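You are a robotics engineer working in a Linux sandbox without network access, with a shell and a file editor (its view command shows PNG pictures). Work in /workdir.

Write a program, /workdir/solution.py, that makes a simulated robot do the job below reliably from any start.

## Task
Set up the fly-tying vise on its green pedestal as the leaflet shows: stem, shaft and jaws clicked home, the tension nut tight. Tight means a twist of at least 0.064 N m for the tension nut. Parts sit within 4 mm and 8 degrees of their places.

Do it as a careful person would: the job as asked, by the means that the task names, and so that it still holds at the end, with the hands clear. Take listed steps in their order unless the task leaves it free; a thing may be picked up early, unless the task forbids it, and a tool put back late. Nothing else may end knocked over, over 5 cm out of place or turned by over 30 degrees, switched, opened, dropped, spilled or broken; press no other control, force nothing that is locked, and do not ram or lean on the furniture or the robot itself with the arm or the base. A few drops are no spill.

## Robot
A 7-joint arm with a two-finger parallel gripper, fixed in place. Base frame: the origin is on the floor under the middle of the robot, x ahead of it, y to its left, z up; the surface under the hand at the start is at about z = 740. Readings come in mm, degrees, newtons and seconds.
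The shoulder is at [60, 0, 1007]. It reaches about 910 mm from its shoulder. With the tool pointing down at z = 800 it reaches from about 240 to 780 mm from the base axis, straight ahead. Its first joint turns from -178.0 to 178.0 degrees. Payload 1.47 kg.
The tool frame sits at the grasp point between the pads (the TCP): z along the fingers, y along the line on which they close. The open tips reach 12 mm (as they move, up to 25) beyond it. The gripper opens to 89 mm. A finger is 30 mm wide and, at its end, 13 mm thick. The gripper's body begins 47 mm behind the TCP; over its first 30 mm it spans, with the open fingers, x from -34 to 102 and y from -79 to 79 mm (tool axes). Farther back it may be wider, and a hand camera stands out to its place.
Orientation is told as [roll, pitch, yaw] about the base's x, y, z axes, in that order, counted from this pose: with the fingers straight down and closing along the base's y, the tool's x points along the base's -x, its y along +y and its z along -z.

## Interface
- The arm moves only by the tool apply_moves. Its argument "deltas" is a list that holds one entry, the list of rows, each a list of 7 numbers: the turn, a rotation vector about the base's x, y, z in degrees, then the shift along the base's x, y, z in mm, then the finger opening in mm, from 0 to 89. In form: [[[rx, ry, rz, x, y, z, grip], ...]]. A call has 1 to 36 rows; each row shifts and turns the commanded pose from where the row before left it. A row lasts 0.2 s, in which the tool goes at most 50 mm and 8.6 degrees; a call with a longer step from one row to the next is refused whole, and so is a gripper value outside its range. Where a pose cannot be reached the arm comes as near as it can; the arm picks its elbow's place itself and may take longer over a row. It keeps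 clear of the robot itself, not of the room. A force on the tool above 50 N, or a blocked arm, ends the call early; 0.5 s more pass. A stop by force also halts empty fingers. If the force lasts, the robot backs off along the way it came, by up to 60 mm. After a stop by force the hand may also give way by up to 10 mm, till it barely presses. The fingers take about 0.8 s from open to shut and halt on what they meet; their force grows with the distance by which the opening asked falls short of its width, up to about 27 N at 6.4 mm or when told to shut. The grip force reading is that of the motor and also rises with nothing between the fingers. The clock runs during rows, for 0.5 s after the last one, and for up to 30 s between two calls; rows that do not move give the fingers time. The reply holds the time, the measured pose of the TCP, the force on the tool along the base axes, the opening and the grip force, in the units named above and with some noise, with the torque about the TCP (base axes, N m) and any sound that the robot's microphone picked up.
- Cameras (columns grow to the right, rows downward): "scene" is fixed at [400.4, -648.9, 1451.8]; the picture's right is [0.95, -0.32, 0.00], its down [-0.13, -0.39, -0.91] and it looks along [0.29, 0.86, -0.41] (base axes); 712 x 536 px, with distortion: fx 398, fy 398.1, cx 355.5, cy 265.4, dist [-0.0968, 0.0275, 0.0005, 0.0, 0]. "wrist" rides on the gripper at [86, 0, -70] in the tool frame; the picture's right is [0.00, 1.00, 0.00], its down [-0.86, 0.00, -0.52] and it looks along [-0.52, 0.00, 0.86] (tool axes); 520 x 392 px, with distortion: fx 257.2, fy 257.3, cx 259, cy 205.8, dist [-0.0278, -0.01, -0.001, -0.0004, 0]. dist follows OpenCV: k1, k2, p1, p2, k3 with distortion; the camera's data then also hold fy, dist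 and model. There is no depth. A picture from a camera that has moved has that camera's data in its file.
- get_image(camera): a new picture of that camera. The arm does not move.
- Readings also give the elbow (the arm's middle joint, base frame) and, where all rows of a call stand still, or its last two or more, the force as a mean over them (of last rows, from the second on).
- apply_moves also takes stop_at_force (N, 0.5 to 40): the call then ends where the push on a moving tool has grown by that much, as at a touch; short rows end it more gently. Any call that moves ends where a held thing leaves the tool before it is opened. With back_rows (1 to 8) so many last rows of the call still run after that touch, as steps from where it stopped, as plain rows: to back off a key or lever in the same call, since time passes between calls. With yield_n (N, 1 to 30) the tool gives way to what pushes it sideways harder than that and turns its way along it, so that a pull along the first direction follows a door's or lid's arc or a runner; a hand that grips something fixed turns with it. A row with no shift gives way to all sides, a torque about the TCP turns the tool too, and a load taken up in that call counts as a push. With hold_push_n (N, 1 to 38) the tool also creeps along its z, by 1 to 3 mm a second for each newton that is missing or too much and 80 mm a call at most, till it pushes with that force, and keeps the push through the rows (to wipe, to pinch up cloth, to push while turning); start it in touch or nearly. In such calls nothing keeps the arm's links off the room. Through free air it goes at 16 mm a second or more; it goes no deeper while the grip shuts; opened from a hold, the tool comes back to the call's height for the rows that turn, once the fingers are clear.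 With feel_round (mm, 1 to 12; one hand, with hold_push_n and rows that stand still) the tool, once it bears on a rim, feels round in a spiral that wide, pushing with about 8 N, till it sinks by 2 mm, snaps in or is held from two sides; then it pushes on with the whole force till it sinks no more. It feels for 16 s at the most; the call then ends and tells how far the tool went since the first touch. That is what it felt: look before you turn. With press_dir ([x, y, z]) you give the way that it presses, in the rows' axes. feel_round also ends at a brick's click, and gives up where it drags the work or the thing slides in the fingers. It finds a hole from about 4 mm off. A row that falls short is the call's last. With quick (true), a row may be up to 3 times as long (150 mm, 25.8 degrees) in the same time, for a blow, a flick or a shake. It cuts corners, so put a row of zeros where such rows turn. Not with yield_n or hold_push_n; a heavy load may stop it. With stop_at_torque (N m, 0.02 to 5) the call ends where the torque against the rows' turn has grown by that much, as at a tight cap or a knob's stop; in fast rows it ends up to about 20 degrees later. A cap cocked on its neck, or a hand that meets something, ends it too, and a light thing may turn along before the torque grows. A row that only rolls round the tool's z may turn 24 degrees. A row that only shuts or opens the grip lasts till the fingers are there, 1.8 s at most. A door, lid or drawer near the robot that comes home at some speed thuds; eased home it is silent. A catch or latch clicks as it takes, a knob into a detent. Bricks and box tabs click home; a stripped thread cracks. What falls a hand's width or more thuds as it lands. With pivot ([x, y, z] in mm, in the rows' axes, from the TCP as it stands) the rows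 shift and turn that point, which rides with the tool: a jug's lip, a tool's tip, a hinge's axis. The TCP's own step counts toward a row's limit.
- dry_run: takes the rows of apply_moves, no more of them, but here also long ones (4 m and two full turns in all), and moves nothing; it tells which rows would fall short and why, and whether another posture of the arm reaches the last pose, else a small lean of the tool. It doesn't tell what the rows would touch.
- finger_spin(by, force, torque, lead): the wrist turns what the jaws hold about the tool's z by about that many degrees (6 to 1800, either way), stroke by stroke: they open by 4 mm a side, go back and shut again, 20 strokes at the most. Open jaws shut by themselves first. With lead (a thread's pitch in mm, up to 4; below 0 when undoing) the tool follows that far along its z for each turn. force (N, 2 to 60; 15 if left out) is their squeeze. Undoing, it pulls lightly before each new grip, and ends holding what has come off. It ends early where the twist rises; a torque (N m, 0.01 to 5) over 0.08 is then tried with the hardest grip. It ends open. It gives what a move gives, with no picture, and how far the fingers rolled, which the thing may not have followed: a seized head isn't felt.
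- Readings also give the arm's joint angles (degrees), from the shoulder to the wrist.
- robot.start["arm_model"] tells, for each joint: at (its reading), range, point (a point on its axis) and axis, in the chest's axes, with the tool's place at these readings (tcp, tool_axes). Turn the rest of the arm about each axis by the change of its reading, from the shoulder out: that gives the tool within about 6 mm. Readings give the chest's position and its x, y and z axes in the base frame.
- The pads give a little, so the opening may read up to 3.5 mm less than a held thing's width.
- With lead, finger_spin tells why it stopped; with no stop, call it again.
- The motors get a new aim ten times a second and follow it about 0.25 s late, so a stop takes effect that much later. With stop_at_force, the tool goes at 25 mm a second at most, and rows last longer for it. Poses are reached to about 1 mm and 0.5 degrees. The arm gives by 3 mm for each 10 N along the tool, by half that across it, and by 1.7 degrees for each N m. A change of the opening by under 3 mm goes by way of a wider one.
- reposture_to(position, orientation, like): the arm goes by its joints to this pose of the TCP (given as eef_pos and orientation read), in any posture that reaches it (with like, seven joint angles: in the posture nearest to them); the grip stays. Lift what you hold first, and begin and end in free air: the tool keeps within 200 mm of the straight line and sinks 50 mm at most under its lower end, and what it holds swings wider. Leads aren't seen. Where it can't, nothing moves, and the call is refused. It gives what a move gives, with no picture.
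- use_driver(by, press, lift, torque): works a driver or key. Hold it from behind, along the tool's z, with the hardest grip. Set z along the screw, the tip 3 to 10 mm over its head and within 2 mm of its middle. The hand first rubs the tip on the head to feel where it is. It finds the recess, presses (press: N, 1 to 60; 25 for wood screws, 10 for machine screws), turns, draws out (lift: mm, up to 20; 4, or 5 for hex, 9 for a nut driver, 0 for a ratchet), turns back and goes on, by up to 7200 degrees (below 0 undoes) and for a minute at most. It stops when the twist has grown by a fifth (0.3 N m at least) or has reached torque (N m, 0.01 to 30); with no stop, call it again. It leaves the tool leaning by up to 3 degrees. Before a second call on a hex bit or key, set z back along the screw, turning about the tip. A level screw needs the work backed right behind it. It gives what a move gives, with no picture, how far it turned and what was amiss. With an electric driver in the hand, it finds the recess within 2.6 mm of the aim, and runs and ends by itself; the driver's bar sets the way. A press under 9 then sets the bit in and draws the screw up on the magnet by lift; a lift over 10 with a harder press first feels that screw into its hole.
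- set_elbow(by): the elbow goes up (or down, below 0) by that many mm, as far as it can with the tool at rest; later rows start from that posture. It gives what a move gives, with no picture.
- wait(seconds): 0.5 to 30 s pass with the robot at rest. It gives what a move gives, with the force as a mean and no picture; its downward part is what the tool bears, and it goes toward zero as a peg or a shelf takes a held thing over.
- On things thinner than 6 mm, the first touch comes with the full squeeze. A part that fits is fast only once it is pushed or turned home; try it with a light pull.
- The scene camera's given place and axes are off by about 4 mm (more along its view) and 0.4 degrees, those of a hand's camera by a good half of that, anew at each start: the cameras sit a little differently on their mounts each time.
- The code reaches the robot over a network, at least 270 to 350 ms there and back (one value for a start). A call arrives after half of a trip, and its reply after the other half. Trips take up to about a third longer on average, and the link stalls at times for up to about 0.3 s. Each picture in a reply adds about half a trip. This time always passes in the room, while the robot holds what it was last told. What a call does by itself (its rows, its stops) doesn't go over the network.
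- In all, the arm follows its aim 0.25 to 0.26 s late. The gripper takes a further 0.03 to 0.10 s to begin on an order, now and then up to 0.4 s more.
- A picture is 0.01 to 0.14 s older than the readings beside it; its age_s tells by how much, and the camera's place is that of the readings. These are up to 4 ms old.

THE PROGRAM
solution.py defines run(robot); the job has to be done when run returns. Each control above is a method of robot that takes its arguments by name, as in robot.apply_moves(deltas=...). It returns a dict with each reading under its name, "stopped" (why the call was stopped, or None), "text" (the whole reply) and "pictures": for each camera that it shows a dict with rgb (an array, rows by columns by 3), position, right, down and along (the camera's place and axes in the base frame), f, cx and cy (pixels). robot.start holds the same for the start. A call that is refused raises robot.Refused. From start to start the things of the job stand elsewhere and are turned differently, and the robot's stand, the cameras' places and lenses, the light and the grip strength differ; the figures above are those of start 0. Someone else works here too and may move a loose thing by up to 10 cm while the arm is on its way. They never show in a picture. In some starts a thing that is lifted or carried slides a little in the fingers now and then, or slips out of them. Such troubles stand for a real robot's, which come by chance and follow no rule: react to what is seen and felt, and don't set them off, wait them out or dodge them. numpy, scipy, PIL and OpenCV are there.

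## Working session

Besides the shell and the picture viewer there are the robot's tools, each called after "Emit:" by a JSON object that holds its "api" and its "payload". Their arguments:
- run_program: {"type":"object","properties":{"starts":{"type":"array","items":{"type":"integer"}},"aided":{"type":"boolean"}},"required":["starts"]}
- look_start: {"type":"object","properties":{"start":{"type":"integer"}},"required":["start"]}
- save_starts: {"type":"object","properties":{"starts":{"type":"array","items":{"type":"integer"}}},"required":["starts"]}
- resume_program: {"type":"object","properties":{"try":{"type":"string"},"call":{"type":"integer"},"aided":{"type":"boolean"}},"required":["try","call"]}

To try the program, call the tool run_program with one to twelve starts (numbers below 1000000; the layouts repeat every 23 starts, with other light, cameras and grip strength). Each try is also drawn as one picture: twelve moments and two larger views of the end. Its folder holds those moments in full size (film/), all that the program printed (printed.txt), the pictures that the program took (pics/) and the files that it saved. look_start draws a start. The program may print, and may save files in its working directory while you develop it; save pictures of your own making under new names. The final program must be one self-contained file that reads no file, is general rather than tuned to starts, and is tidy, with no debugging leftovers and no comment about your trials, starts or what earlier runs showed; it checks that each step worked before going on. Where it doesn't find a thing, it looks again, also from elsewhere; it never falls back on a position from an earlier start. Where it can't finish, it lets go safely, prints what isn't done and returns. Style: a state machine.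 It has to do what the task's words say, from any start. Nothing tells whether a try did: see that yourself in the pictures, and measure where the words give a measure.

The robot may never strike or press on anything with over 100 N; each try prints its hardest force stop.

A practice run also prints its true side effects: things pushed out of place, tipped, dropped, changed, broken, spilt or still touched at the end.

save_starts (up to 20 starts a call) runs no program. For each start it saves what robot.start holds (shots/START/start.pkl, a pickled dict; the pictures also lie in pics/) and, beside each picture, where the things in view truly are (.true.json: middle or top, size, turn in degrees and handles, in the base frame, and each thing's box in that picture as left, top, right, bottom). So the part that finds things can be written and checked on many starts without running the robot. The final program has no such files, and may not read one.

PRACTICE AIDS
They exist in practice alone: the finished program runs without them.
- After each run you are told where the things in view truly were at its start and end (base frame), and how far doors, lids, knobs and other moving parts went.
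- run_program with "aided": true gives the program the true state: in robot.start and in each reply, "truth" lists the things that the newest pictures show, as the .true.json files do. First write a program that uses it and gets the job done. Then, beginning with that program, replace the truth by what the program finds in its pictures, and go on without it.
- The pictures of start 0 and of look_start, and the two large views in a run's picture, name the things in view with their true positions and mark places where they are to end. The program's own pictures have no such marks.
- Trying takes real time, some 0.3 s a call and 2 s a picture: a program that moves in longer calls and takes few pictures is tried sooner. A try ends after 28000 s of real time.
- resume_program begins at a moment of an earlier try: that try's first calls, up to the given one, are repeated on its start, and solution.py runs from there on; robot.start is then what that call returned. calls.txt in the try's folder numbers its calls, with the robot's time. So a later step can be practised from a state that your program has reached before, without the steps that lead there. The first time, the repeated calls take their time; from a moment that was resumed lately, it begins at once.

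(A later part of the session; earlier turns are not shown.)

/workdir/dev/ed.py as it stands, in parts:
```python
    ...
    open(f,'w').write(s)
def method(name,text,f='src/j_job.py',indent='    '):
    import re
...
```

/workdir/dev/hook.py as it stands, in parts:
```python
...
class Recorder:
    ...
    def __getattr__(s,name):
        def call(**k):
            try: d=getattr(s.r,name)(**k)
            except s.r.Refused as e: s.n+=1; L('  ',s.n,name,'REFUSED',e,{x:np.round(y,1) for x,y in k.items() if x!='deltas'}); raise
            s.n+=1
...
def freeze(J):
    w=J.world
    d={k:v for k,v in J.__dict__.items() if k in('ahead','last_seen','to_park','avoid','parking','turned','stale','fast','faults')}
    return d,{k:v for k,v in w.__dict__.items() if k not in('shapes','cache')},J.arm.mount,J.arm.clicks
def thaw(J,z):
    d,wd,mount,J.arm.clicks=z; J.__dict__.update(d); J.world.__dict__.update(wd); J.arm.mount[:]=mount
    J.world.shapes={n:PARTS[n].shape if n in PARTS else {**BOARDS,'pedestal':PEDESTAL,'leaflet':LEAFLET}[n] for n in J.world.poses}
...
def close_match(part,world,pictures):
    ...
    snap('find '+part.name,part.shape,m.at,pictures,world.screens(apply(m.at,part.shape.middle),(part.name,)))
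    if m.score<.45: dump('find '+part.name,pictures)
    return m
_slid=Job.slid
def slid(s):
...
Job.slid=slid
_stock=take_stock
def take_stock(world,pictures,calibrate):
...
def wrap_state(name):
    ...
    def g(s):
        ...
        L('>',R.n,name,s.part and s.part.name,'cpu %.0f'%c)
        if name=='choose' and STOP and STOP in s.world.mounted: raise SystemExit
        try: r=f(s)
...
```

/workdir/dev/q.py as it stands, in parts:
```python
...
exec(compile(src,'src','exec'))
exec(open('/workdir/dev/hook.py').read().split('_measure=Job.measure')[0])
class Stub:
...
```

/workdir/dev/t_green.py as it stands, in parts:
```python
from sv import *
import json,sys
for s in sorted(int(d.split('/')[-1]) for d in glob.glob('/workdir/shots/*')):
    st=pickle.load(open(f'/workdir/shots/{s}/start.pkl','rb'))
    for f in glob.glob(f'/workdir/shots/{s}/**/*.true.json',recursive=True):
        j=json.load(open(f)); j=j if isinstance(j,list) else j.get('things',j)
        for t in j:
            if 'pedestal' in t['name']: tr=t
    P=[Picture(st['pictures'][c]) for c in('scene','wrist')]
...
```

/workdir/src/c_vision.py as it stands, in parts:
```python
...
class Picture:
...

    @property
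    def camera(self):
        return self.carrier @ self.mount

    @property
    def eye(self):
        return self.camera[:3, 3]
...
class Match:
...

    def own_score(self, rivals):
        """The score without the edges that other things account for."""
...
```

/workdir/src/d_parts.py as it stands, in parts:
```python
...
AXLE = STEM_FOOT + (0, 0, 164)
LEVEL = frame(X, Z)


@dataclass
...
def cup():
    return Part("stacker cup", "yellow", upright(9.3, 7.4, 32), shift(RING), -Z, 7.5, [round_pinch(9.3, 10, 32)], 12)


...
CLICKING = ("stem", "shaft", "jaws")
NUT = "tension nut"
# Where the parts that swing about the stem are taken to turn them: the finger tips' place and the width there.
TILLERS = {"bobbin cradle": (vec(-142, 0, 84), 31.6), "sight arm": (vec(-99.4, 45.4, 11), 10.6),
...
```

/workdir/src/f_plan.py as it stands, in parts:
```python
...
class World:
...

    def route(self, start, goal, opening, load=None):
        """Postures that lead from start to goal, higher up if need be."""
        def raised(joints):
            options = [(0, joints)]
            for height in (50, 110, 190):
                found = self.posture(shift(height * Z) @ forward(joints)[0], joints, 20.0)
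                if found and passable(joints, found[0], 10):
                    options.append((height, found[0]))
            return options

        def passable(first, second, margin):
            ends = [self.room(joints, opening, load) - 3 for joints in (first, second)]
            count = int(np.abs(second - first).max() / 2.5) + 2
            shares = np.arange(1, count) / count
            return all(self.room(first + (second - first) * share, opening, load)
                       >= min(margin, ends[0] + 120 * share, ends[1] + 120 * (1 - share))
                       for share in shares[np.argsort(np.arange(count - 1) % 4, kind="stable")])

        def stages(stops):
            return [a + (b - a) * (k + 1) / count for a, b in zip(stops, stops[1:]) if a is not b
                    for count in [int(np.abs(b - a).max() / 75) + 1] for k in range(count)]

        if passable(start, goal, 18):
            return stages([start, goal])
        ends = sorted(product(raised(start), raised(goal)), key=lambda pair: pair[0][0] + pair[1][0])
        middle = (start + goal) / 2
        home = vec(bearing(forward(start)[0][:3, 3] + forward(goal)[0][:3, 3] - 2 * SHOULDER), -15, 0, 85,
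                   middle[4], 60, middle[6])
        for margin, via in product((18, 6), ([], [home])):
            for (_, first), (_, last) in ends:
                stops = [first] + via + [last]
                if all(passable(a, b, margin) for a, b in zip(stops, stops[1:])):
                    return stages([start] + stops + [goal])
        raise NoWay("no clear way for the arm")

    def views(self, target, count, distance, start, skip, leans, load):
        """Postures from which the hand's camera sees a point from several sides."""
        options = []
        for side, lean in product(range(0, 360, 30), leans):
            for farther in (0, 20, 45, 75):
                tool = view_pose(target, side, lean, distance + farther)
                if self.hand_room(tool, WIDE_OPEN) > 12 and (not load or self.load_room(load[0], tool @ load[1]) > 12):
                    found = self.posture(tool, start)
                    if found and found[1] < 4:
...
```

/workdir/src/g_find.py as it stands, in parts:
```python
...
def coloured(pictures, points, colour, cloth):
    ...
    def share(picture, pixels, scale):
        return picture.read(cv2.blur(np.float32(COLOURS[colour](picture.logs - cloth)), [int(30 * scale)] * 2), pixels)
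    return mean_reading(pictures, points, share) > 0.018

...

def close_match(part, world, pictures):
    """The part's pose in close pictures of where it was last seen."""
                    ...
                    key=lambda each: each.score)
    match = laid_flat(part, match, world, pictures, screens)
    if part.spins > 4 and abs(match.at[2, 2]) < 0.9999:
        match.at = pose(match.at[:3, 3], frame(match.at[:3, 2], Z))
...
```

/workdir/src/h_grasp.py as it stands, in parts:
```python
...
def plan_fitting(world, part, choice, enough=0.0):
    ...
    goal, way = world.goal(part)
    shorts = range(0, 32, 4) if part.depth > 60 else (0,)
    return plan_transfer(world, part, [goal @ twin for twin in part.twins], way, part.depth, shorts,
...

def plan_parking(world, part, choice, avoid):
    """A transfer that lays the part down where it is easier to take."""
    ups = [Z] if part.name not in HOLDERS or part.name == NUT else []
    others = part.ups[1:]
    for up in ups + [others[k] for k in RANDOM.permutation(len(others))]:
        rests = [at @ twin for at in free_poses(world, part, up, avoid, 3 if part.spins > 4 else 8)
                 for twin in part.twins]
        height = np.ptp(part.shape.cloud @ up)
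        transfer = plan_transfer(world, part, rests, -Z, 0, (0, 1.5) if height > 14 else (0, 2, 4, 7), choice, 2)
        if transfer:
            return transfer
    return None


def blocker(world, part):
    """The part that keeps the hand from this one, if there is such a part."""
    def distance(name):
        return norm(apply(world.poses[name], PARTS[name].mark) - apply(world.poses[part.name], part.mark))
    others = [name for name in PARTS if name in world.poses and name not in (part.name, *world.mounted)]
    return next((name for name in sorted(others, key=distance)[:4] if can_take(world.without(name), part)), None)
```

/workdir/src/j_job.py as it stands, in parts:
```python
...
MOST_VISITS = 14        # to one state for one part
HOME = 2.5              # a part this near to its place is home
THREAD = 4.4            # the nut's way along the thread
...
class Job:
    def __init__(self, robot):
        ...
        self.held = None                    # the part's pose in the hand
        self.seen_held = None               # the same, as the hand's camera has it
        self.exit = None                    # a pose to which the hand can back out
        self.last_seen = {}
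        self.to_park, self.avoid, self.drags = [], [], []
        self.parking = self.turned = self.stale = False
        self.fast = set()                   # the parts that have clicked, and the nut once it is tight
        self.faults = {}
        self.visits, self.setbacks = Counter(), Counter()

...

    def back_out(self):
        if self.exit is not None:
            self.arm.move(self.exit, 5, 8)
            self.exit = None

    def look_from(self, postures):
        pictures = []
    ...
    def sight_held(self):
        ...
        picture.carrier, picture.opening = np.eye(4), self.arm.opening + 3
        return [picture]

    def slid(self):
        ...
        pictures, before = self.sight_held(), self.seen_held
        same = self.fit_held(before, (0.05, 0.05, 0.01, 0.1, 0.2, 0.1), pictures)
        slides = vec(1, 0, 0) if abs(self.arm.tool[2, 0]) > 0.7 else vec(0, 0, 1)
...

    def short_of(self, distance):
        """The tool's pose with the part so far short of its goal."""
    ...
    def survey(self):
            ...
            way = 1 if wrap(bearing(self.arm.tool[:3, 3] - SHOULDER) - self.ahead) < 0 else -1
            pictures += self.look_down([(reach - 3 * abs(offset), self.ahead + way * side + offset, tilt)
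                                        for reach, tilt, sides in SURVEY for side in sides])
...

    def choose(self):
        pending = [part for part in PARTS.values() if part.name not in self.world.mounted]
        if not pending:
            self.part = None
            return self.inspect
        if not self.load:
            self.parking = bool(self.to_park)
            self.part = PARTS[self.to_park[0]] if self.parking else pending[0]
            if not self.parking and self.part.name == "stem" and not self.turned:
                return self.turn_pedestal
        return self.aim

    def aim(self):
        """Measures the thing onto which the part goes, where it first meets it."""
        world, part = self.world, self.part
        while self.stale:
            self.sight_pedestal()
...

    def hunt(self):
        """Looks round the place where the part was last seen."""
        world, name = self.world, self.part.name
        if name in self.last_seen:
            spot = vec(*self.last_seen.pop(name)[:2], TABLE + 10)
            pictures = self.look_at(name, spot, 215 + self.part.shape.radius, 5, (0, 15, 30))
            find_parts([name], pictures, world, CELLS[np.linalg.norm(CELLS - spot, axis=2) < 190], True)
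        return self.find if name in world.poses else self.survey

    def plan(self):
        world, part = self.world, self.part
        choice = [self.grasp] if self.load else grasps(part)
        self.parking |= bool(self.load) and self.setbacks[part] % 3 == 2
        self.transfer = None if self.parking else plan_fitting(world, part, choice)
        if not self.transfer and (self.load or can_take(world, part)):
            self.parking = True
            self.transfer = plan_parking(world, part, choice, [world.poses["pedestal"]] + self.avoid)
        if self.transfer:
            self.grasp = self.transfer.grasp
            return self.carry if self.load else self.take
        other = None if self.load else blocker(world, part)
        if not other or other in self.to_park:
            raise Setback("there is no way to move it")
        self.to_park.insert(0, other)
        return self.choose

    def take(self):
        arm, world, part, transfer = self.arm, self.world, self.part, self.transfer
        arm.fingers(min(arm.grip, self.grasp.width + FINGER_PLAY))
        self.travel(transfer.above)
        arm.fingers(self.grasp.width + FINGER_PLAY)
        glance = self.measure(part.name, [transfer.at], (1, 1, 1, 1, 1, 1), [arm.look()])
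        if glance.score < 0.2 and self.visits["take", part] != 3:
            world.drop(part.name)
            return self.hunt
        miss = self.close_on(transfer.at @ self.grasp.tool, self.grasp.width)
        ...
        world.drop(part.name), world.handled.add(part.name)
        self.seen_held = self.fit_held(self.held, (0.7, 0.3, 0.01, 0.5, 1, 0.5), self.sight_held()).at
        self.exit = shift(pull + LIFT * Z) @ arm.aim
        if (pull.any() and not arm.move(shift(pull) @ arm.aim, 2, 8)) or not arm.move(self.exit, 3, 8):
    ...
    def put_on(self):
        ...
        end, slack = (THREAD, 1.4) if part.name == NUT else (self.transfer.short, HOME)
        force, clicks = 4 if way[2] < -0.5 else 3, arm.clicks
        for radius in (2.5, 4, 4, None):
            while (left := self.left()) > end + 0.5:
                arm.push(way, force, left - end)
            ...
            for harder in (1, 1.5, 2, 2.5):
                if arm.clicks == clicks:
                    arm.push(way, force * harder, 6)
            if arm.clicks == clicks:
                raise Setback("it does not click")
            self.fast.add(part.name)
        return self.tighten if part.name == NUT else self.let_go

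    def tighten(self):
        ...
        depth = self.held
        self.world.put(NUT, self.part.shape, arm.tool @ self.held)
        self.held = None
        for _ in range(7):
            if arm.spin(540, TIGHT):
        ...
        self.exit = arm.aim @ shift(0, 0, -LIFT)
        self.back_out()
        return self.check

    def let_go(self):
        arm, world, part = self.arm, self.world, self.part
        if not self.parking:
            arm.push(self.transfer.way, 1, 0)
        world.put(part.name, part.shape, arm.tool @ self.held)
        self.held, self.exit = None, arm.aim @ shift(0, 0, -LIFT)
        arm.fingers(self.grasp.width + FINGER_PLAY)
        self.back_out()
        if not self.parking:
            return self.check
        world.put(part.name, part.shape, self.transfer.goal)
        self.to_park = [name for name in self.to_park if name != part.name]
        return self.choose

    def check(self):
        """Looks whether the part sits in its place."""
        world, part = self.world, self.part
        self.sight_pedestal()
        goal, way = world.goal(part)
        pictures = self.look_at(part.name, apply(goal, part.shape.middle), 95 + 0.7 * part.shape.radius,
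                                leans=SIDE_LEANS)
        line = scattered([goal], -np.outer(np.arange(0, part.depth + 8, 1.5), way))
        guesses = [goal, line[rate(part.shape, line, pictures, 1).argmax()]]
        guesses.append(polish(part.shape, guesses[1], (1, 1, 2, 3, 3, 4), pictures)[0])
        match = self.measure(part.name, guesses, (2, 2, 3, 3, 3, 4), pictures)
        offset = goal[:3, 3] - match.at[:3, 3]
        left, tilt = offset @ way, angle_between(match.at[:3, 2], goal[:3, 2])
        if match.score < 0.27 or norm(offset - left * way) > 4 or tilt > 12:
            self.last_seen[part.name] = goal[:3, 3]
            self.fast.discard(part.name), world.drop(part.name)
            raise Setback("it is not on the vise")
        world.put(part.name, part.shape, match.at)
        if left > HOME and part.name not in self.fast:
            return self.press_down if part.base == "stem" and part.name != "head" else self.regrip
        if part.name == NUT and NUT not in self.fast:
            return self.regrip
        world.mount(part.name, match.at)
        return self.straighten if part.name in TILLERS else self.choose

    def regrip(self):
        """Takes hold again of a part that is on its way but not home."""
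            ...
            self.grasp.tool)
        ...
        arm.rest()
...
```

View /workdir/dev/v.png

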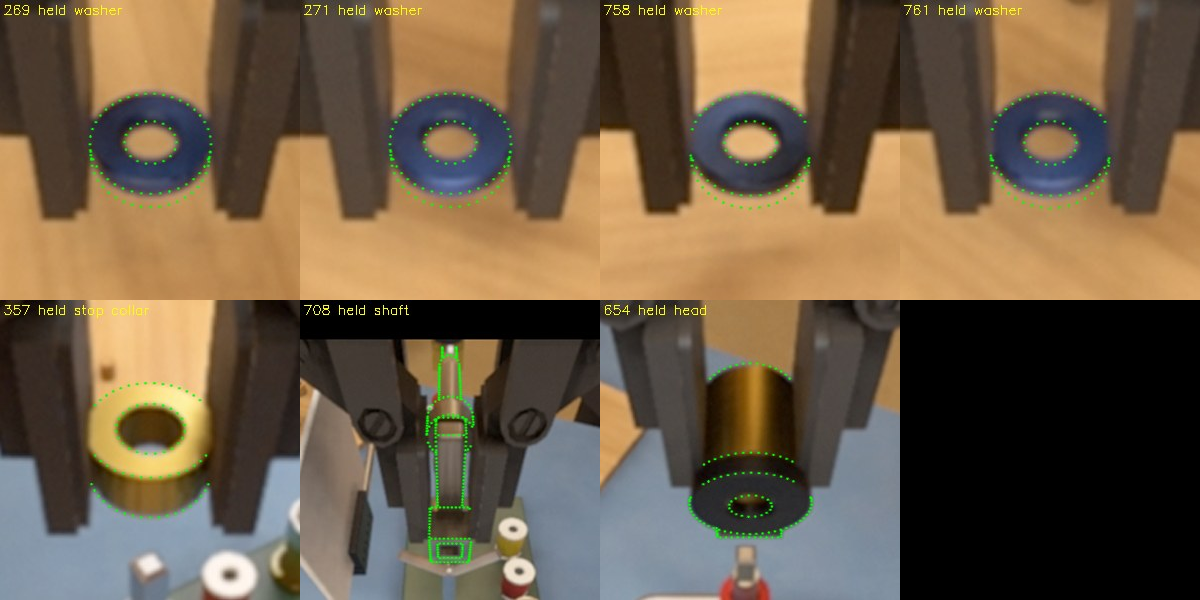

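```bash
cd /workdir/dev; cat > /tmp/e1.py <<'E'
import sys; sys.path.insert(0,'/workdir/dev')
from ed import *
sub('src/d_parts.py','''    return Part("stacker cup", "yellow", upright(9.3, 7.4, 32), shift(RING), -Z, 7.5, [round_pinch(9.3, 10, 32)], 12)
''','''    shape = Shape().rod((0, 0, 0), (0, 0, 32), 9.3, rims="se").circle((0, 0, 32), Z, 7.4)
    return Part("stacker cup", "yellow", shape, shift(RING), -Z, 7.5, [round_pinch(9.3, 10, 32)], 12)
''','''NUT = "tension nut"
''','''CUP, NUT = "stacker cup", "tension nut"
''')
sub('src/c_vision.py','''    def own_score(self, rivals):''','''    @property
    def support(self):
        """The edges that show, less those that should and do not."""
        return sum((agreement - 0.3).sum() for *_, agreement in self.evidence)

    def own_score(self, rivals):''')
open('/workdir/src/c_vision.py','a').write('''

class Imprint:
    """The edges of a held part, just where one picture shows them."""

    def __init__(self, shape, at, picture):
        self.points, pixels, self.normals = visible_edges(shape, at, picture)
        offsets, weights = picture.peaks(pixels, self.normals, 4)
        best = (weights * np.exp(-0.5 * (offsets / 2.5) ** 2)).argmax(1)[:, None]
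        self.shifts = np.take_along_axis(offsets, best, 1) * self.normals
        self.weights = np.take_along_axis(weights, best, 1)

    def agreement(self, motion, picture):
        """The share of the edges that another picture shows where this motion takes them."""
        points = apply(motion, self.points)
        offsets, weights = picture.peaks(picture.project(points)[0] + self.shifts, self.normals, 2)
        found = (np.minimum(weights, self.weights) * np.exp(-0.5 * (offsets / 0.8) ** 2)).max(1)
        return found @ picture.shows(points) / self.weights.sum()
''')
sub('src/g_find.py','''    match = laid_flat(part, match, world, pictures, screens)
''','''    if part.name == CUP:
        other_way = fit(shape, match.at @ turn(X, 180, shape.middle), spread, pictures, screens, FINE)
        match = max(match, other_way, key=lambda each: each.support)
    match = laid_flat(part, match, world, pictures, screens)
''')
method('route','''
    def route(self, start, goal, opening, load=None):
        """Postures that lead from start to goal, farther out if need be."""
        def ways_out(joints):
            """Lengths and stops of the straight ways up, or back, from a posture."""
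            tool, options = forward(joints)[0], [(0, [joints])]
            margin = min(self.room(joints, opening, load) - 2, 10)
            for way in [Z] + [-tool[:3, 2]] * int(tool[2, 2] > -0.97):
                stops = [joints]
                for length in (50, 110, 190):
                    found = self.posture(shift(length * way) @ tool, stops[-1], 20.0)
                    if not found or not passable(stops[-1], found[0], margin):
                        break
                    stops = stops + [found[0]]
                    options.append((length, stops))
            return options

        def passable(first, second, margin):
            ends = [self.room(joints, opening, load) - 3 for joints in (first, second)]
            count = int(np.abs(second - first).max() / 2.5) + 2
            shares = np.arange(1, count) / count
            return all(self.room(first + (second - first) * share, opening, load)
                       >= min(margin, ends[0] + 120 * share, ends[1] + 120 * (1 - share))
                       for share in shares[np.argsort(np.arange(count - 1) % 4, kind="stable")])

        def stages(stops):
            return [a + (b - a) * (k + 1) / count for a, b in zip(stops, stops[1:])
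                    for count in [int(np.abs(b - a).max() / 75) + 1] for k in range(count)]

        if passable(start, goal, 18):
            return stages([start, goal])
        ends = sorted(product(ways_out(start), ways_out(goal)), key=lambda pair: pair[0][0] + pair[1][0])
        middle = (start + goal) / 2
        home = vec(bearing(forward(start)[0][:3, 3] + forward(goal)[0][:3, 3] - 2 * SHOULDER), -15, 0, 85,
                   middle[4], 60, middle[6])
        for margin, via in product((18, 6), ([], [home])):
            for (_, first), (_, last) in ends:
                across = [first[-1], *via, last[-1]]
                if all(passable(a, b, margin) for a, b in zip(across, across[1:])):
                    return stages(first + via + last[::-1])
        raise NoWay("no clear way for the arm")
''','src/f_plan.py')
sub('src/f_plan.py','''        for side, lean in product(range(0, 360, 30), leans):''','''        for side, lean in product(np.arange(0, 360, 30) + RANDOM.uniform(0, 30), leans):''',
'''                if self.hand_room(tool, WIDE_OPEN) > 12 and (not load or self.load_room(load[0], tool @ load[1]) > 12):
''','''                if all(self.hand_room(tool, opening) > 12 for opening in (WIDE_OPEN, 0)) and (
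                        not load or self.load_room(load[0], tool @ load[1]) > 12):
''')
sub('src/h_grasp.py','''    shorts = range(0, 32, 4) if part.depth > 60 else (0,)''','''    shorts = range(0, 32, 4) if part.depth > 60 else (0, 1.5, 3)''')
function('src/h_grasp.py','plan_parking','''
def plan_parking(world, part, choice, avoid):
    """A transfer that lays the part down where it is easier to take. One that
    is in the hand is laid down any way up if need be."""
    ups = [Z] if part.name not in HOLDERS or part.name == NUT else []
    others = [part.ups[k] for k in 1 + RANDOM.permutation(len(part.ups) - 1)]
    if part.name in world.poses:
        ups += sorted(others, key=lambda up: world.poses[part.name][2, :3] @ up > 0.9)
    else:
        ups += others + [-choice[0].tool[:3, 2]]
    for up in ups:
        rests = [at @ twin for at in free_poses(world, part, up, avoid, 3 if part.spins > 4 else 8)
                 for twin in part.twins]
        shorts = (0, 1.5) if np.ptp(part.shape.cloud @ up) > 14 else (0, 2, 4, 7)
        transfer = plan_transfer(world, part, rests, -Z, 0, range(0, 21, 3) if up is ups[-1] else shorts, choice, 2)
        if transfer:
            return transfer
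    return None
''')
function('src/h_grasp.py','blocker','''
def can_place(world, part):
    return bool(plan_fitting(world.without(part.name), part, grasps(part), np.inf))


def blocker(world, part, able, spot):
    """The loose part near the spot without which the hand would be able to move this one."""
    def distance(name):
        return norm(apply(world.poses[name], PARTS[name].mark) - spot)
    others = [name for name in PARTS if name in world.poses and name not in (part.name, *world.mounted)]
    return next((name for name in sorted(others, key=distance)[:4] if able(world.without(name), part)), None)
''')
sub('src/j_job.py','''        self.seen_held = None               # the same, as the hand's camera has it
''','''        self.imprint = None                 # how it looked there
        self.hanging = None                 # the way down in the hand's axes, when it was last looked at
        self.unchecked = None               # the part that is thought to be on the vise, until that is seen
''','''(reach - 3 * abs(offset), self.ahead + way * side + offset, tilt)''','''(max(reach + 3 * offset, 375), self.ahead + way * side + offset, tilt)''',
'''        self.seen_held = self.fit_held(self.held, (0.7, 0.3, 0.01, 0.5, 1, 0.5), self.sight_held()).at
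''','''        self.take_imprint(self.sight_held())
''','''        self.held = self.seen_held = shift(-self.close_on(at @ self.grasp.tool, self.grasp.width)) @ inverse(
            self.grasp.tool)
        world.drop(part.name)
''','''        self.held = shift(-self.close_on(at @ self.grasp.tool, self.grasp.width)) @ inverse(self.grasp.tool)
        self.take_imprint(self.sight_held())
        world.drop(part.name)
''','''        return [picture]
''','''        return picture
''')
method('slid','''
    def take_imprint(self, picture):
        shape, pivot = self.part.shape, apply(inverse(self.held), 15 * Z)
        seen = fit(shape, self.held, (0.7, 0.3, 0.01, 0.5, 1, 0.5), [picture], schedule=FINE, pivot=pivot)
        self.imprint, self.hanging = Imprint(shape, seen.at, picture), -self.arm.tool[2, :3]

    def slid(self):
        """Tells whether the part has slid in the fingers, and notes by how much. One
        picture tells little of depth, so it is taken to slide a way that it has hung."""
        if self.arm.opening < 0.6 * self.grasp.width:
            raise Setback("it slipped out of the fingers")
        picture = self.sight_held()
        ways = [unit(way * (1, 0, 1)) for way in (self.hanging, -self.arm.tool[2, :3])]
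        step = min(40 / self.part.shape.radius, 3)
        motions = [(shift(length * way) @ turn(Y, k * step, 15 * Z), 0.004 * abs(k) + 0.003 * abs(length))
                   for way in ways for length in np.arange(-3, 12, 0.6) for k in range(-8, 9)]
        share, motion = max(((self.imprint.agreement(motion, picture) - doubt, motion) for motion, doubt in motions),
                            key=lambda pair: pair[0])
        if share < self.imprint.agreement(np.eye(4), picture) + 0.12:
            return False
        self.held = motion @ self.held
        self.grasp = replace(self.grasp, tool=inverse(self.held))
        self.take_imprint(picture)
        return True
''')
method('fit_held','')
method('choose','''
    def choose(self):
        pending = [part for part in PARTS.values() if part.name not in self.world.mounted]
        if self.unchecked:
            self.part, self.parking = self.unchecked, False
            return self.check
        if not pending:
            self.part = None
            return self.inspect
        if not self.load:
            self.parking = bool(self.to_park)
            self.part = PARTS[self.to_park[0]] if self.parking else pending[0]
            if not self.parking and self.part.name == "stem" and not self.turned:
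                return self.turn_pedestal
        return self.aim
''')
method('hunt','''
    def hunt(self):
        """Looks round the place where the part was last seen; now and then also on the vise."""
        world, name = self.world, self.part.name
        if name in self.last_seen:
            spot = vec(*self.last_seen.pop(name)[:2], TABLE + 10)
            pictures = self.look_at(name, spot, 215 + self.part.shape.radius, 5, (0, 15, 30))
            find_parts([name], pictures, world, CELLS[np.linalg.norm(CELLS - spot, axis=2) < 190], True)
        if name in world.poses:
            return self.find
        if name in world.handled and not self.parking and self.visits["hunt", self.part] % 3 == 2:
            self.suppose(world.goal(self.part)[0])
            return self.check
        return self.survey
''')
method('plan','''
    def plan(self):
        """Plans to put the part on; else to lay it, or a part that is in the way, elsewhere."""
        world, part = self.world, self.part
        choice = [self.grasp] if self.load else grasps(part)
        self.parking |= bool(self.load) and self.setbacks[part] % 3 == 2
        self.transfer = None if self.parking else plan_fitting(world, part, choice)
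        if not self.transfer and not self.load:
            if not can_take(world, part):
                return self.clear_away(blocker(world, part, can_take, apply(world.poses[part.name], part.mark)))
            if not self.parking and not can_place(world, part):
                return self.clear_away(blocker(world, part, can_place, world.goal(part)[0][:3, 3]))
        if not self.transfer:
            self.parking = True
            self.transfer = plan_parking(world, part, choice, [world.poses["pedestal"]] + self.avoid)
        if not self.transfer:
            raise Setback("there is no place to lay it")
        self.grasp = self.transfer.grasp
        return self.carry if self.load else self.take

    def clear_away(self, name):
        if not name or name in self.to_park:
            raise Setback("the hand has no room for it")
        self.to_park.insert(0, name)
        return self.choose
''')
sub('src/j_job.py','''    def short_of(self, distance):''','''    def suppose(self, at):
        """Takes the part to be on the vise, no longer in the hand."""
        self.world.mount(self.part.name, at)
        self.held, self.unchecked, self.engaged = None, self.part, False

    def short_of(self, distance):''',
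'''        self.parking = self.turned = self.stale = False
''','''        self.parking = self.engaged = self.turned = self.stale = False
''','''        force, clicks = 4 if way[2] < -0.5 else 3, arm.clicks
''','''        force, clicks = 4 if way[2] < -0.5 else 3, arm.clicks
        self.engaged, self.unchecked = True, None
''','''        self.world.put(NUT, self.part.shape, arm.tool @ self.held)
        self.held = None
''','''        self.suppose(arm.tool @ self.held)
''','''        if self.load and arm.opening < 0.6 * self.grasp.width:
            self.last_seen[self.part.name], self.held = arm.tool[:3, 3], None
''','''        if self.load and arm.opening < 0.6 * self.grasp.width:
            self.last_seen[self.part.name], self.held = arm.tool[:3, 3], None
            if self.engaged:
                self.suppose(self.transfer.goal)
''','''        self.back_out()
        self.stale = True
''','''        self.back_out()
        self.engaged, self.stale = False, True
''')
method('let_go','''
    def let_go(self):
        arm, world, part = self.arm, self.world, self.part
        if self.parking:
            world.put(part.name, part.shape, self.transfer.goal)
            self.held, self.to_park = None, [name for name in self.to_park if name != part.name]
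        else:
            arm.push(self.transfer.way, 1, 0)
            self.suppose(arm.tool @ self.held)
        self.exit = arm.aim @ shift(0, 0, -LIFT)
        arm.fingers(self.grasp.width + FINGER_PLAY)
        self.back_out()
        return self.choose
''')
method('check','''
    def check(self):
        """Looks whether the part sits in its place."""
        world, part, pictures = self.world, self.part, []
        self.sight_pedestal()
        goal, way = world.goal(part)
        for swings in ((0,), range(0, 360, 3) if part.base == "stem" and part.spins == 1 else (0,)):
            pictures += self.look_at(part.name, apply(goal, part.shape.middle), 95 + 0.7 * part.shape.radius,
                                     leans=SIDE_LEANS)
            line = scattered([goal @ turn(Z, angle) for angle in swings],
                             -np.outer(np.arange(0, part.depth + 8, 1.5), way))
            guesses = [goal, line[rate(part.shape, line, pictures, 1.5).argmax()]]
            guesses.append(polish(part.shape, guesses[1], (1, 1, 2, 3, 3, 4), pictures)[0])
            match = self.measure(part.name, guesses, (2, 2, 3, 3, 3, 4), pictures)
            if match.score > 0.36:
                break
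        offset = goal[:3, 3] - match.at[:3, 3]
        left, tilt = offset @ way, angle_between(match.at[:3, 2], goal[:3, 2])
        if match.score < 0.27 or norm(offset - left * way) > 4 or tilt > 12:
            self.last_seen[part.name], self.unchecked = goal[:3, 3], None
            self.fast.discard(part.name), world.drop(part.name)
            raise Setback("it is not on the vise")
        world.mount(part.name, match.at)
        if left > HOME and part.name not in self.fast:
            return self.press_down if part.base == "stem" and part.name != "head" else self.regrip
        if part.name in (*CLICKING, NUT) and part.name not in self.fast:
            return self.regrip
        self.unchecked = None
        return self.straighten if part.name in TILLERS else self.choose
''')
sub('dev/hook.py',"'fast','faults')}","'fast','faults')}; d['unchecked']=J.unchecked and J.unchecked.name","J.__dict__.update(d); J.world","J.__dict__.update(d); J.unchecked=PARTS.get(d.get('unchecked')); J.world",
"if name=='choose' and STOP and STOP in s.world.mounted","if name=='choose' and STOP and STOP in s.world.mounted and not s.unchecked")
s=open('/workdir/dev/hook.py').read()
a=s.index('_slid=Job.slid'); b=s.index('_stock=take_stock')
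s=s[:a]+'''_imp=Job.take_imprint
def take_imprint(s,picture):
    _imp(s,picture); s.ref=picture
Job.take_imprint=take_imprint
_slid=Job.slid
def slid(s):
    old,ref,imp,hang=s.held,s.ref,s.imprint,s.hanging; P=[]; sh=s.sight_held
    s.sight_held=lambda:(P.append(sh()),P[0])[1]
    try: r=_slid(s)
    finally: del s.sight_held
    T=[t for t in R.last if t['name']==TN[s.part.name]]; c=apply(s.arm.tool@s.held,s.part.shape.middle)
    tr=(s.arm.tool[:3,:3].T@(min(T,key=lambda t:norm(c-t['centre']))['centre']-c)).round(1) if T else ''
    mo=s.held@inverse(old); same=imp.agreement(np.eye(4),P[0])
    L(' slid',r,'true',tr,'%.2f'%same,*(('-> %.2f'%imp.agreement(mo,P[0]),(apply(mo,15*Z)-15*Z).round(1),rotvec(mo).round(1)) if r else ()))
    snap('held '+s.part.name,s.part.shape,s.held,[ref]+P)
    if r or same<.5: dump('held '+s.part.name,[ref]+P,old=old,hang=hang,tool=s.arm.tool)
    return r
Job.slid=slid
'''+s[b:]
open('/workdir/dev/hook.py','w').write(s)
E
python /tmp/e1.py; cat build.py; grep -n "def regrip" -A14 ../src/j_job.py
```

```text
"""build.py [extra files...] : concatenates src/*.py (+ extras) into solution.py"""
import sys,glob
def source(extra=()):
    return '\n\n'.join(open(f).read().rstrip('\n')+'\n' for f in sorted(glob.glob('/workdir/src/*.py'))+list(extra))
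def load(g):
    for f in sorted(glob.glob('/workdir/src/*.py')): exec(compile(open(f).read(),f,'exec'),g)
if __name__=='__main__':
    open('/workdir/solution.py','w').write(source(sys.argv[1:]))
440:    def regrip(self):
441-        """Takes hold again of a part that is on its way but not home."""
442-        world, part, transfer = self.world, self.part, self.transfer
443-        at = shift(world.poses[part.name][:3, 3] - world.goal(part)[0][:3, 3]) @ transfer.goal
444-        self.arm.fingers(self.grasp.width + FINGER_PLAY)
445-        self.travel(self.posture(at @ self.grasp.tool @ shift(0, 0, -LIFT), transfer.before))
446-        self.held = shift(-self.close_on(at @ self.grasp.tool, self.grasp.width)) @ inverse(self.grasp.tool)
447-        self.take_imprint(self.sight_held())
448-        world.drop(part.name)
449-        self.exit = self.short_of(part.depth + 30)
450-        return self.put_on
451-
452-    def press_down(self):
453-        """Pushes a ring down the stem with the finger tips."""
454-        arm, world, part = self.arm, self.world, self.part
```

```bash
cd /workdir/dev; cat > /tmp/e2.py <<'E'
import sys; sys.path.insert(0,'/workdir/dev')
from ed import *
method('regrip','''
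    def regrip(self):
        """Takes hold again of a part that is on its way but not home."""
        world, part = self.world, self.part
        self.transfer = transfer = plan_fitting(world.without(part.name), part, grasps(part))
        if not transfer:
            raise Setback("the hand has no room for it")
        self.grasp = grasp = transfer.grasp
        tool = shift((world.poses[part.name] - transfer.goal)[:3, 3]) @ transfer.goal @ grasp.tool
        self.arm.fingers(grasp.width + FINGER_PLAY)
        self.travel(self.posture(tool @ shift(0, 0, -LIFT), transfer.before))
        self.held = shift(-self.close_on(tool, grasp.width)) @ inverse(grasp.tool)
        self.take_imprint(self.sight_held())
        world.drop(part.name)
        self.exit = self.short_of(part.depth + 30)
        return self.put_on
''')
method('back_out','''
    def back_out(self):
        """Leaves a tight spot the way that the hand came. Tells whether it could."""
        way_out, self.exit = self.exit, None
        return way_out is None or self.arm.move(way_out, 5, 5 if self.load else 8)
''')
sub('src/j_job.py','''            if arm.clicks == clicks:
                raise Setback("it does not click")
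            self.fast.add(part.name)
''','''            if arm.clicks == clicks:
                arm.push(-way, 2.5, 6)
                if self.left() > HOME + 1:
                    raise Setback("it does not click")
            self.fast.add(part.name)
''','''        self.back_out()
        self.engaged, self.stale = False, True
''','''        if not self.back_out() and self.engaged:
            return self.let_go
        self.engaged, self.stale = False, True
''','''        self.faults = {}
''','''        self.to_review = list(REVIEW)
''','''HOME = 2.5 ''','''REVIEW = ("head", "shaft", "crank", "bobbin cradle", "sight arm", "sight plate")     # what later steps may disturb
HOME = 2.5 ''')
method('inspect','''
    def inspect(self):
        """Has the parts checked again that later steps may have disturbed."""
        if not self.to_review:
            return self.finish
        self.unchecked = PARTS[self.to_review.pop(0)]
        return self.choose
''')
method('finish','''
    def finish(self):
        with suppress(Setback, self.robot.Refused):
            self.look_down([(400, self.ahead, 0)])
        undone = [name for name, part in PARTS.items() if name not in self.world.mounted or part is self.unchecked]
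        print(f"Not done: {', '.join(undone)}." if undone else "The vise is set up.")
        return None
''')
sub('dev/hook.py',"'fast','faults')","'fast','to_review')")
E
python /tmp/e2.py; export OMP_NUM_THREADS=1 OPENBLAS_NUM_THREADS=1; cat > /tmp/t.py <<'E'
exec(open('q.py').read())
J,_,_=load('036_start3/ck0863.pkl'); w=J.world; p=PARTS['washer']
t=time.time(); T=plan_fitting(w,p,grasps(p)); print(T and (T.cost,T.short),time.time()-t)
for f in sorted(glob.glob('/workdir/runs/036_start[156]/p*find_stacker_cup.pkl'))[:12]:
    J,P,_=load(f); m=close_match(PARTS[CUP],J.world,P); o=fit(PARTS[CUP].shape,m.at@turn(X,180,(0,0,16)),(2,)*6,P,(),FINE); print(f[14:36],'%.2f %.0f/%.0f'%(m.score,m.support,o.support),m.at[:3,2].round(2))
E
python /tmp/t.py
```

```text
(np.float64(0.4412776733720838), 1.5) 0.32293128967285156
036_start6/p0280_find_ 0.44 53/52 [ 0. -0.  1.]
```

```bash
cd /workdir/dev; ls ../runs/036_start6/pics | sed -n '1,4p;$p'; cat ../runs/036_start6/pics/$(ls ../runs/036_start6/pics | grep json | sed -n 5p) | head -c 700; grep -n "close stacker cup\|measure stacker cup.* 3$" ../runs/036_start[156]/log.txt | cut -c8-110 | head -40 | awk 'NR%2'
```

```text
000_scene.json
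000_scene.png
000_wrist.json
000_wrist.png
841_wrist.png
{"position": [409.6, 135.5, 1032.5], "right": [0.3589, -0.9334, 0.0016], "down": [-0.882, -0.3385, 0.3278], "along": [-0.3054, -0.1191, -0.9447], "f": 257.2, "cx": 259.0, "cy": 205.8, "fy": 257.3, "dist": [-0.0278, -0.01, -0.001, -0.0004, 0], "model": "radial", "age_s": 0.096}/036_start1/log.txt:149: close stacker cup 0.58 [695.5 139.1 780. ] r[179.5  13.7   0. ] moved [-0.7  0
/036_start1/log.txt:222: close stacker cup 0.57 [175.8 478.  779.4] r[164.4 -72.3   1.6] moved [ 1.  -0
/036_start1/log.txt:291: close stacker cup 0.56 [201.9 466.2 779.2] r[172.8 -49.7   1.3] moved [-0.1  0
/036_start1/log.txt:358: close stacker cup 0.54 [191.  475.2 780. ] r[168.7 -62.7   0. ] moved [-1.  1.
/036_start1/log.txt:428: close stacker cup 0.58 [222.9 443.3 780. ] r[164.3 -73.5   0. ] moved [ 0.7 -0
/036_start1/log.txt:498: close stacker cup 0.50 [196.6 462.  780. ] r[159.  -84.3  -0. ] moved [ 0.   0
/036_start5/log.txt:146: close stacker cup 0.45 [607.1  66.2 778.6] r[-179.2    6.7   -0.2] moved [ 2.1
/036_start6/log.txt:157: close stacker cup 0.55 [341.2 260.  772. ] r[179.6 -12.   -0. ] moved [ 0.1 -0
/036_start6/log.txt:226: close stacker cup 0.51 [249.7 480.4 780. ] r[-170.5   57.7   -0. ] moved [-0.1
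/036_start6/log.txt:293: close stacker cup 0.43 [209.1 484.7 780. ] r[-163.4   75.5    0. ] moved [0.1 
/036_start6/log.txt:359: close stacker cup 0.46 [187.8 487.2 780. ] r[171.8 -53.9   0. ] moved [ 0.9 -0
/036_start6/log.txt:428: close stacker cup 0.47 [214.3 492.  780. ] r[179.6 -12.4   0. ] moved [-0.2 -0
/036_start6/log.txt:511: measure stacker cup 0.46 moved [-0.3 -0.3 -0.5] [-0.6  0.   3.9] rel [ 0.1 -0.
```

```bash
cd /workdir/dev; export OMP_NUM_THREADS=1 OPENBLAS_NUM_THREADS=1; python - <<'E'
from ed import *
sub('dev/hook.py',"except s.r.Refused as e: s.n+=1; L(","except s.r.Refused as e: L(")
open('q.py','a').write('''
import json
def shots(run,last,count):
    fs=sorted(glob.glob('/workdir/runs/%s/pics/*_wrist.png'%run),key=lambda f:int(f.split('/')[-1].split('_')[0]))
    fs=[f for f in fs if int(f.split('/')[-1].split('_')[0])<=last][-count:]
    return [Picture({**json.load(open(f[:-3]+'json')),'rgb':cv2.imread(f)[:,:,::-1].copy()}) for f in fs]
''')
E
cat > /tmp/t.py <<'E'
exec(open('q.py').read())
import re
S=PARTS[CUP].shape; M=Shape(1).circle((0,0,32),Z,7.4); M.solids=S.solids
for run in ('036_start1','036_start3','036_start5','036_start6','036_start2','036_start10'):
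  for f in sorted(glob.glob('/workdir/runs/%s/f*_stacker_cup.jpg'%run)):
    if 'find' not in f and 'check' not in f: continue
    n=int(f.split('/')[-1][1:5]); P=shots(run,n,3)
    # triangulate the spot
    A=sum(np.eye(3)-np.outer(d,d) for p in P for d in [p.carrier[:3,:3]@CAMERA_MOUNT[:3,:3].T@unit(vec(-.22,0,1))]); b=sum((np.eye(3)-np.outer(d,d))@p.eye for p in P for d in [p.carrier[:3,:3]@CAMERA_MOUNT[:3,:3].T@unit(vec(-.22,0,1))])
    c=np.linalg.solve(A,b); g=polish(S,shift(c-S.middle),(3,3,3,1,1,1),P)[0]; m=fit(S,g,(3,3,3,2,2,2),P)
    o=m.at@turn(X,180,S.middle); r=[fit(M,a,(.5,)*6,P,(),FINE[1:]) for a in (m.at,o)]
    print(run,n,'%.2f'%m.score,['%.2f %.0f'%(k.score,k.support) for k in r])
E
python /tmp/t.py
```

```text
036_start1 159 0.00 ['0.00 0', '0.00 0']
036_start1 189 0.46 ['0.48 27', '0.00 0']
036_start1 220 0.18 ['0.20 -13', '0.00 0']
036_start1 248 0.12 ['0.00 0', '0.00 0']
036_start1 277 0.07 ['0.13 -23', '0.00 0']
036_start1 304 0.14 ['0.11 -26', '0.00 0']
036_start1 332 0.03 ['0.02 -40', '0.00 0']
036_start1 362 0.08 ['0.00 0', '0.00 0']
036_start1 390 0.00 ['0.00 0', '0.00 0']
036_start1 418 0.18 ['0.16 -18', '0.00 0']
036_start1 448 0.43 ['0.49 29', '0.00 0']
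036_start1 476 0.13 ['0.12 -23', '0.00 0']
036_start3 156 0.01 ['0.01 -41', '0.00 0']
036_start3 189 0.43 ['0.44 22', '0.00 0']
036_start5 156 0.00 ['0.00 0', '0.00 0']
036_start6 144 0.01 ['0.01 -41', '0.00 0']
036_start6 168 0.12 ['0.06 -22', '0.00 0']
036_start6 196 0.48 ['0.49 29', '0.00 0']
036_start6 225 0.00 ['0.00 0', '0.00 0']
036_start6 253 0.10 ['0.10 -21', '0.00 0']
036_start6 280 0.00 ['0.00 0', '0.00 0']
036_start6 308 0.00 ['0.00 0', '0.00 0']
036_start6 334 0.00 ['0.00 0', '0.00 0']
036_start6 362 0.21 ['0.00 0', '0.00 0']
036_start6 391 0.15 ['0.06 -11', '0.29 1']
036_start6 433 0.06 ['0.09 -20', '0.00 0']
036_start6 471 0.24 ['0.28 -1', '0.00 0']
036_start2 144 0.05 ['0.08 -31', '0.00 0']
036_start2 177 0.18 ['0.33 6', '0.00 0']
036_start10 153 0.00 ['0.00 0', '0.00 0']
036_start10 192 0.11 ['0.08 -30', '0.00 0']
```

```bash
cd /workdir; ls runs/036_start6/pics | grep wrist.png | sed 's/_wrist.png//' | awk '$1>125 && $1<170' | tr '\n' ' '; echo; sed -n '126,170p' runs/036_start6/calls.txt | grep get_im | cut -d' ' -f1 | tr '\n' ' '; ls runs/036_start6/pics | wc -l; wc -l runs/036_start6/calls.txt
```

```text
128 132 136 145 148 152 154 156 161 164 169 
127 129 131 135 138 142 144 149 152 154 156 158 160 162 166 168 384
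777 runs/036_start6/calls.txt
```

```bash
cd /workdir/dev; export OMP_NUM_THREADS=1 OPENBLAS_NUM_THREADS=1; python - <<'E'
from ed import *
sub('src/g_find.py','''    if part.name == CUP:
        other_way = fit(shape, match.at @ turn(X, 180, shape.middle), spread, pictures, screens, FINE)
        match = max(match, other_way, key=lambda each: each.support)
''','''    if part.name == CUP:
        match.at = by_mouth(match.at, pictures, screens)
''','''def close_match(part, world, pictures):''','''def by_mouth(at, pictures, screens=()):
    """Of the cup's pose and that pose upside down, the one that has its mouth where the pictures do."""
    shape, mouth = PARTS[CUP].shape, Shape(1).circle(CUP_HEIGHT * Z, Z, CUP_BORE)
    mouth.solids = shape.solids
    return max((at, at @ turn(X, 180, shape.middle)),
               key=lambda each: fit(mouth, each, [0.1] * 6, pictures, screens, FINE[-1:]).support)


def close_match(part, world, pictures):''')
sub('src/d_parts.py','''    shape = Shape().rod((0, 0, 0), (0, 0, 32), 9.3, rims="se").circle((0, 0, 32), Z, 7.4)
    return Part("stacker cup", "yellow", shape, shift(RING), -Z, 7.5, [round_pinch(9.3, 10, 32)], 12)
''','''    shape = Shape().rod((0, 0, 0), CUP_HEIGHT * Z, 9.3, rims="se").circle(CUP_HEIGHT * Z, Z, CUP_BORE)
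    return Part("stacker cup", "yellow", shape, shift(RING), -Z, 7.5, [round_pinch(9.3, 10, CUP_HEIGHT)], 12)
''','''LEVEL = frame(X, Z)
''','''LEVEL = frame(X, Z)
CUP_HEIGHT, CUP_BORE = 32, 7.4
''')
sub('src/j_job.py','''        offset = goal[:3, 3] - match.at[:3, 3]
''','''        if part.name == CUP:
            match.at = by_mouth(match.at, pictures)
        offset = goal[:3, 3] - match.at[:3, 3]
''','''            self.fast.discard(part.name), world.drop(part.name)
''','''            self.fast.discard(part.name), world.drop(part.name)
            if match.score > 0.27:
                world.put(part.name, part.shape, match.at)
''')
sub('dev/hook.py',"    if m.score<.45: dump(","    if m.score<.45 or part.name==CUP: dump(")
E
cat > /tmp/t.py <<'E'
exec(open('q.py').read())
for f in sorted(glob.glob('/workdir/runs/036_start[156]/p*find_stacker_cup.pkl'))[:12]:
    J,P,_=load(f); m=close_match(PARTS[CUP],J.world,P); print(m.score,m.at[:3,2])
E
python /tmp/t.py; cp hook.py /tmp/h.py; cat > res.sh <<'E'
#!/bin/sh
# res.sh [checkpoint [stop]] : dev build
cd /workdir/dev; sed "s|^RESUME=None; STOP=None|RESUME=$( [ -n "$1" ] && [ "$1" != - ] && echo "'/workdir/runs/$1.pkl'" || echo None); STOP=$( [ -n "$2" ] && echo "'$2'" || echo None)|" hook.py > /tmp/hook_built.py; python build.py /tmp/hook_built.py; grep "^RESUME" ../solution.py
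E
chmod +x res.sh; ./res.sh 036_start3/ck0730; grep -n "^> 7[23]" ../runs/036_start3/log.txt | head; grep -c REFUSED ../runs/036_start3/log.txt; sed -n '728,731p' ../runs/036_start3/calls.txt
```

```text
0.4824867976105629 [-0.01  0.01  1.  ]
RESUME='/workdir/runs/036_start3/ck0730.pkl'; STOP=None
759:> 730 choose shaft cpu 66
760:> 730 aim washer cpu 66
767:> 738 find washer cpu 66
0
728 1275.0 s reposture_to
729 1277.0 s reposture_to
730 1277.3 s get_image
731 1279.4 s reposture_to
```

Emit:
{"api": "resume_program", "payload": {"try": "036_start3", "call": 730, "aided": true}}

```text
start 3: the program ran to its end; ended at 1756 s after 335 calls; force stops 1, the hardest at 50 N; side effects: vise nut is still touched; picture: runs/037_start3/film.png
truly, at the start (base frame, mm): vise pedestal middle [484.0, 348.0, 759.0], turned -115.0 degrees; thread spool middle [85.0, 608.0, 754.0], turned 56.0 degrees; thread spool middle [345.0, 498.0, 762.0], turned 65.0 degrees; stacker cup middle [469.0, 131.0, 756.0], turned -133.0 degrees; stacker funnel middle [435.0, 170.0, 758.0], turned -108.0 degrees; stop collar middle [150.0, 707.0, 745.0], turned 122.0 degrees; bobbin cradle middle [349.0, 236.0, 784.0], turned 98.0 degrees; spacer sleeve middle [221.0, 602.0, 756.0], turned -40.0 degrees; sight plate arm middle [46.0, 431.0, 751.0], turned -44.0 degrees; sight plate middle [307.0, 609.0, 779.0], turned -50.0 degrees; vise head middle [666.0, 199.0, 769.0], turned -139.0 degrees; friction washer middle [696.0, -51.0, 750.0], turned 148.0 degrees; crank handle middle [750.0, 197.0, 750.0], turned 103.0 degrees; vise stem middle [251.0, 660.0, 824.0], turned -50.0 degrees; rotary shaft middle [751.0, 102.0, 770.0], turned -139.0 degrees; tension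 nut middle [606.0, 79.0, 761.0], turned -49.0 degrees
truly, at the end (base frame, mm): vise pedestal middle [491.0, 347.0, 759.0], turned -110.0 degrees; thread spool middle [467.0, 379.0, 770.0], turned 140.0 degrees; thread spool middle [453.0, 342.0, 770.0], turned 46.0 degrees; stacker cup middle [482.0, 417.0, 772.0], turned -112.0 degrees; stacker funnel middle [483.0, 417.0, 782.0], turned -95.0 degrees; stop collar middle [490.0, 294.0, 821.0], turned 85.0 degrees; bobbin cradle middle [508.0, 362.0, 869.0], turned -104.0 degrees; spacer sleeve middle [490.0, 294.0, 849.0], turned -78.0 degrees; sight plate arm middle [545.0, 315.0, 881.0], turned -138.0 degrees; sight plate middle [546.0, 356.0, 757.0], turned -63.0 degrees; vise head middle [491.0, 295.0, 912.0], turned 158.0 degrees; friction washer middle [485.0, 279.0, 920.0], turned 158.0 degrees; crank handle middle [482.0, 273.0, 949.0], turned -23.0 degrees; vise stem middle [490.0, 294.0, 832.0], turned -110.0 degrees; rotary shaft middle [494.0, 302.0, 905.0], turned 158.0 degrees; tension nut middle [451.0, 275.0, 880.0], turned 139.0 degrees
tension nut: the arm refused a move (it found no way there; nothing moved)
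tension nut: no clear way for the arm
tension nut: there is no place to look from
tension nut: there is no place to look from
tension nut: there is no place to look from
tension nut: there is no place to look from
tension nut: there is no place to look from
tension nut: there is no place to look from
tension nut: there is no place to look from
tension nut: there is no place to look from
tension nut: there is no place to look from
tension nut: there is no place to look from
tension nut: there is no place to look from
tension nut: there is no place to look from
Not done: tension nut, jaws.
calls 1008 t 1755 cpu 31 real 369
```

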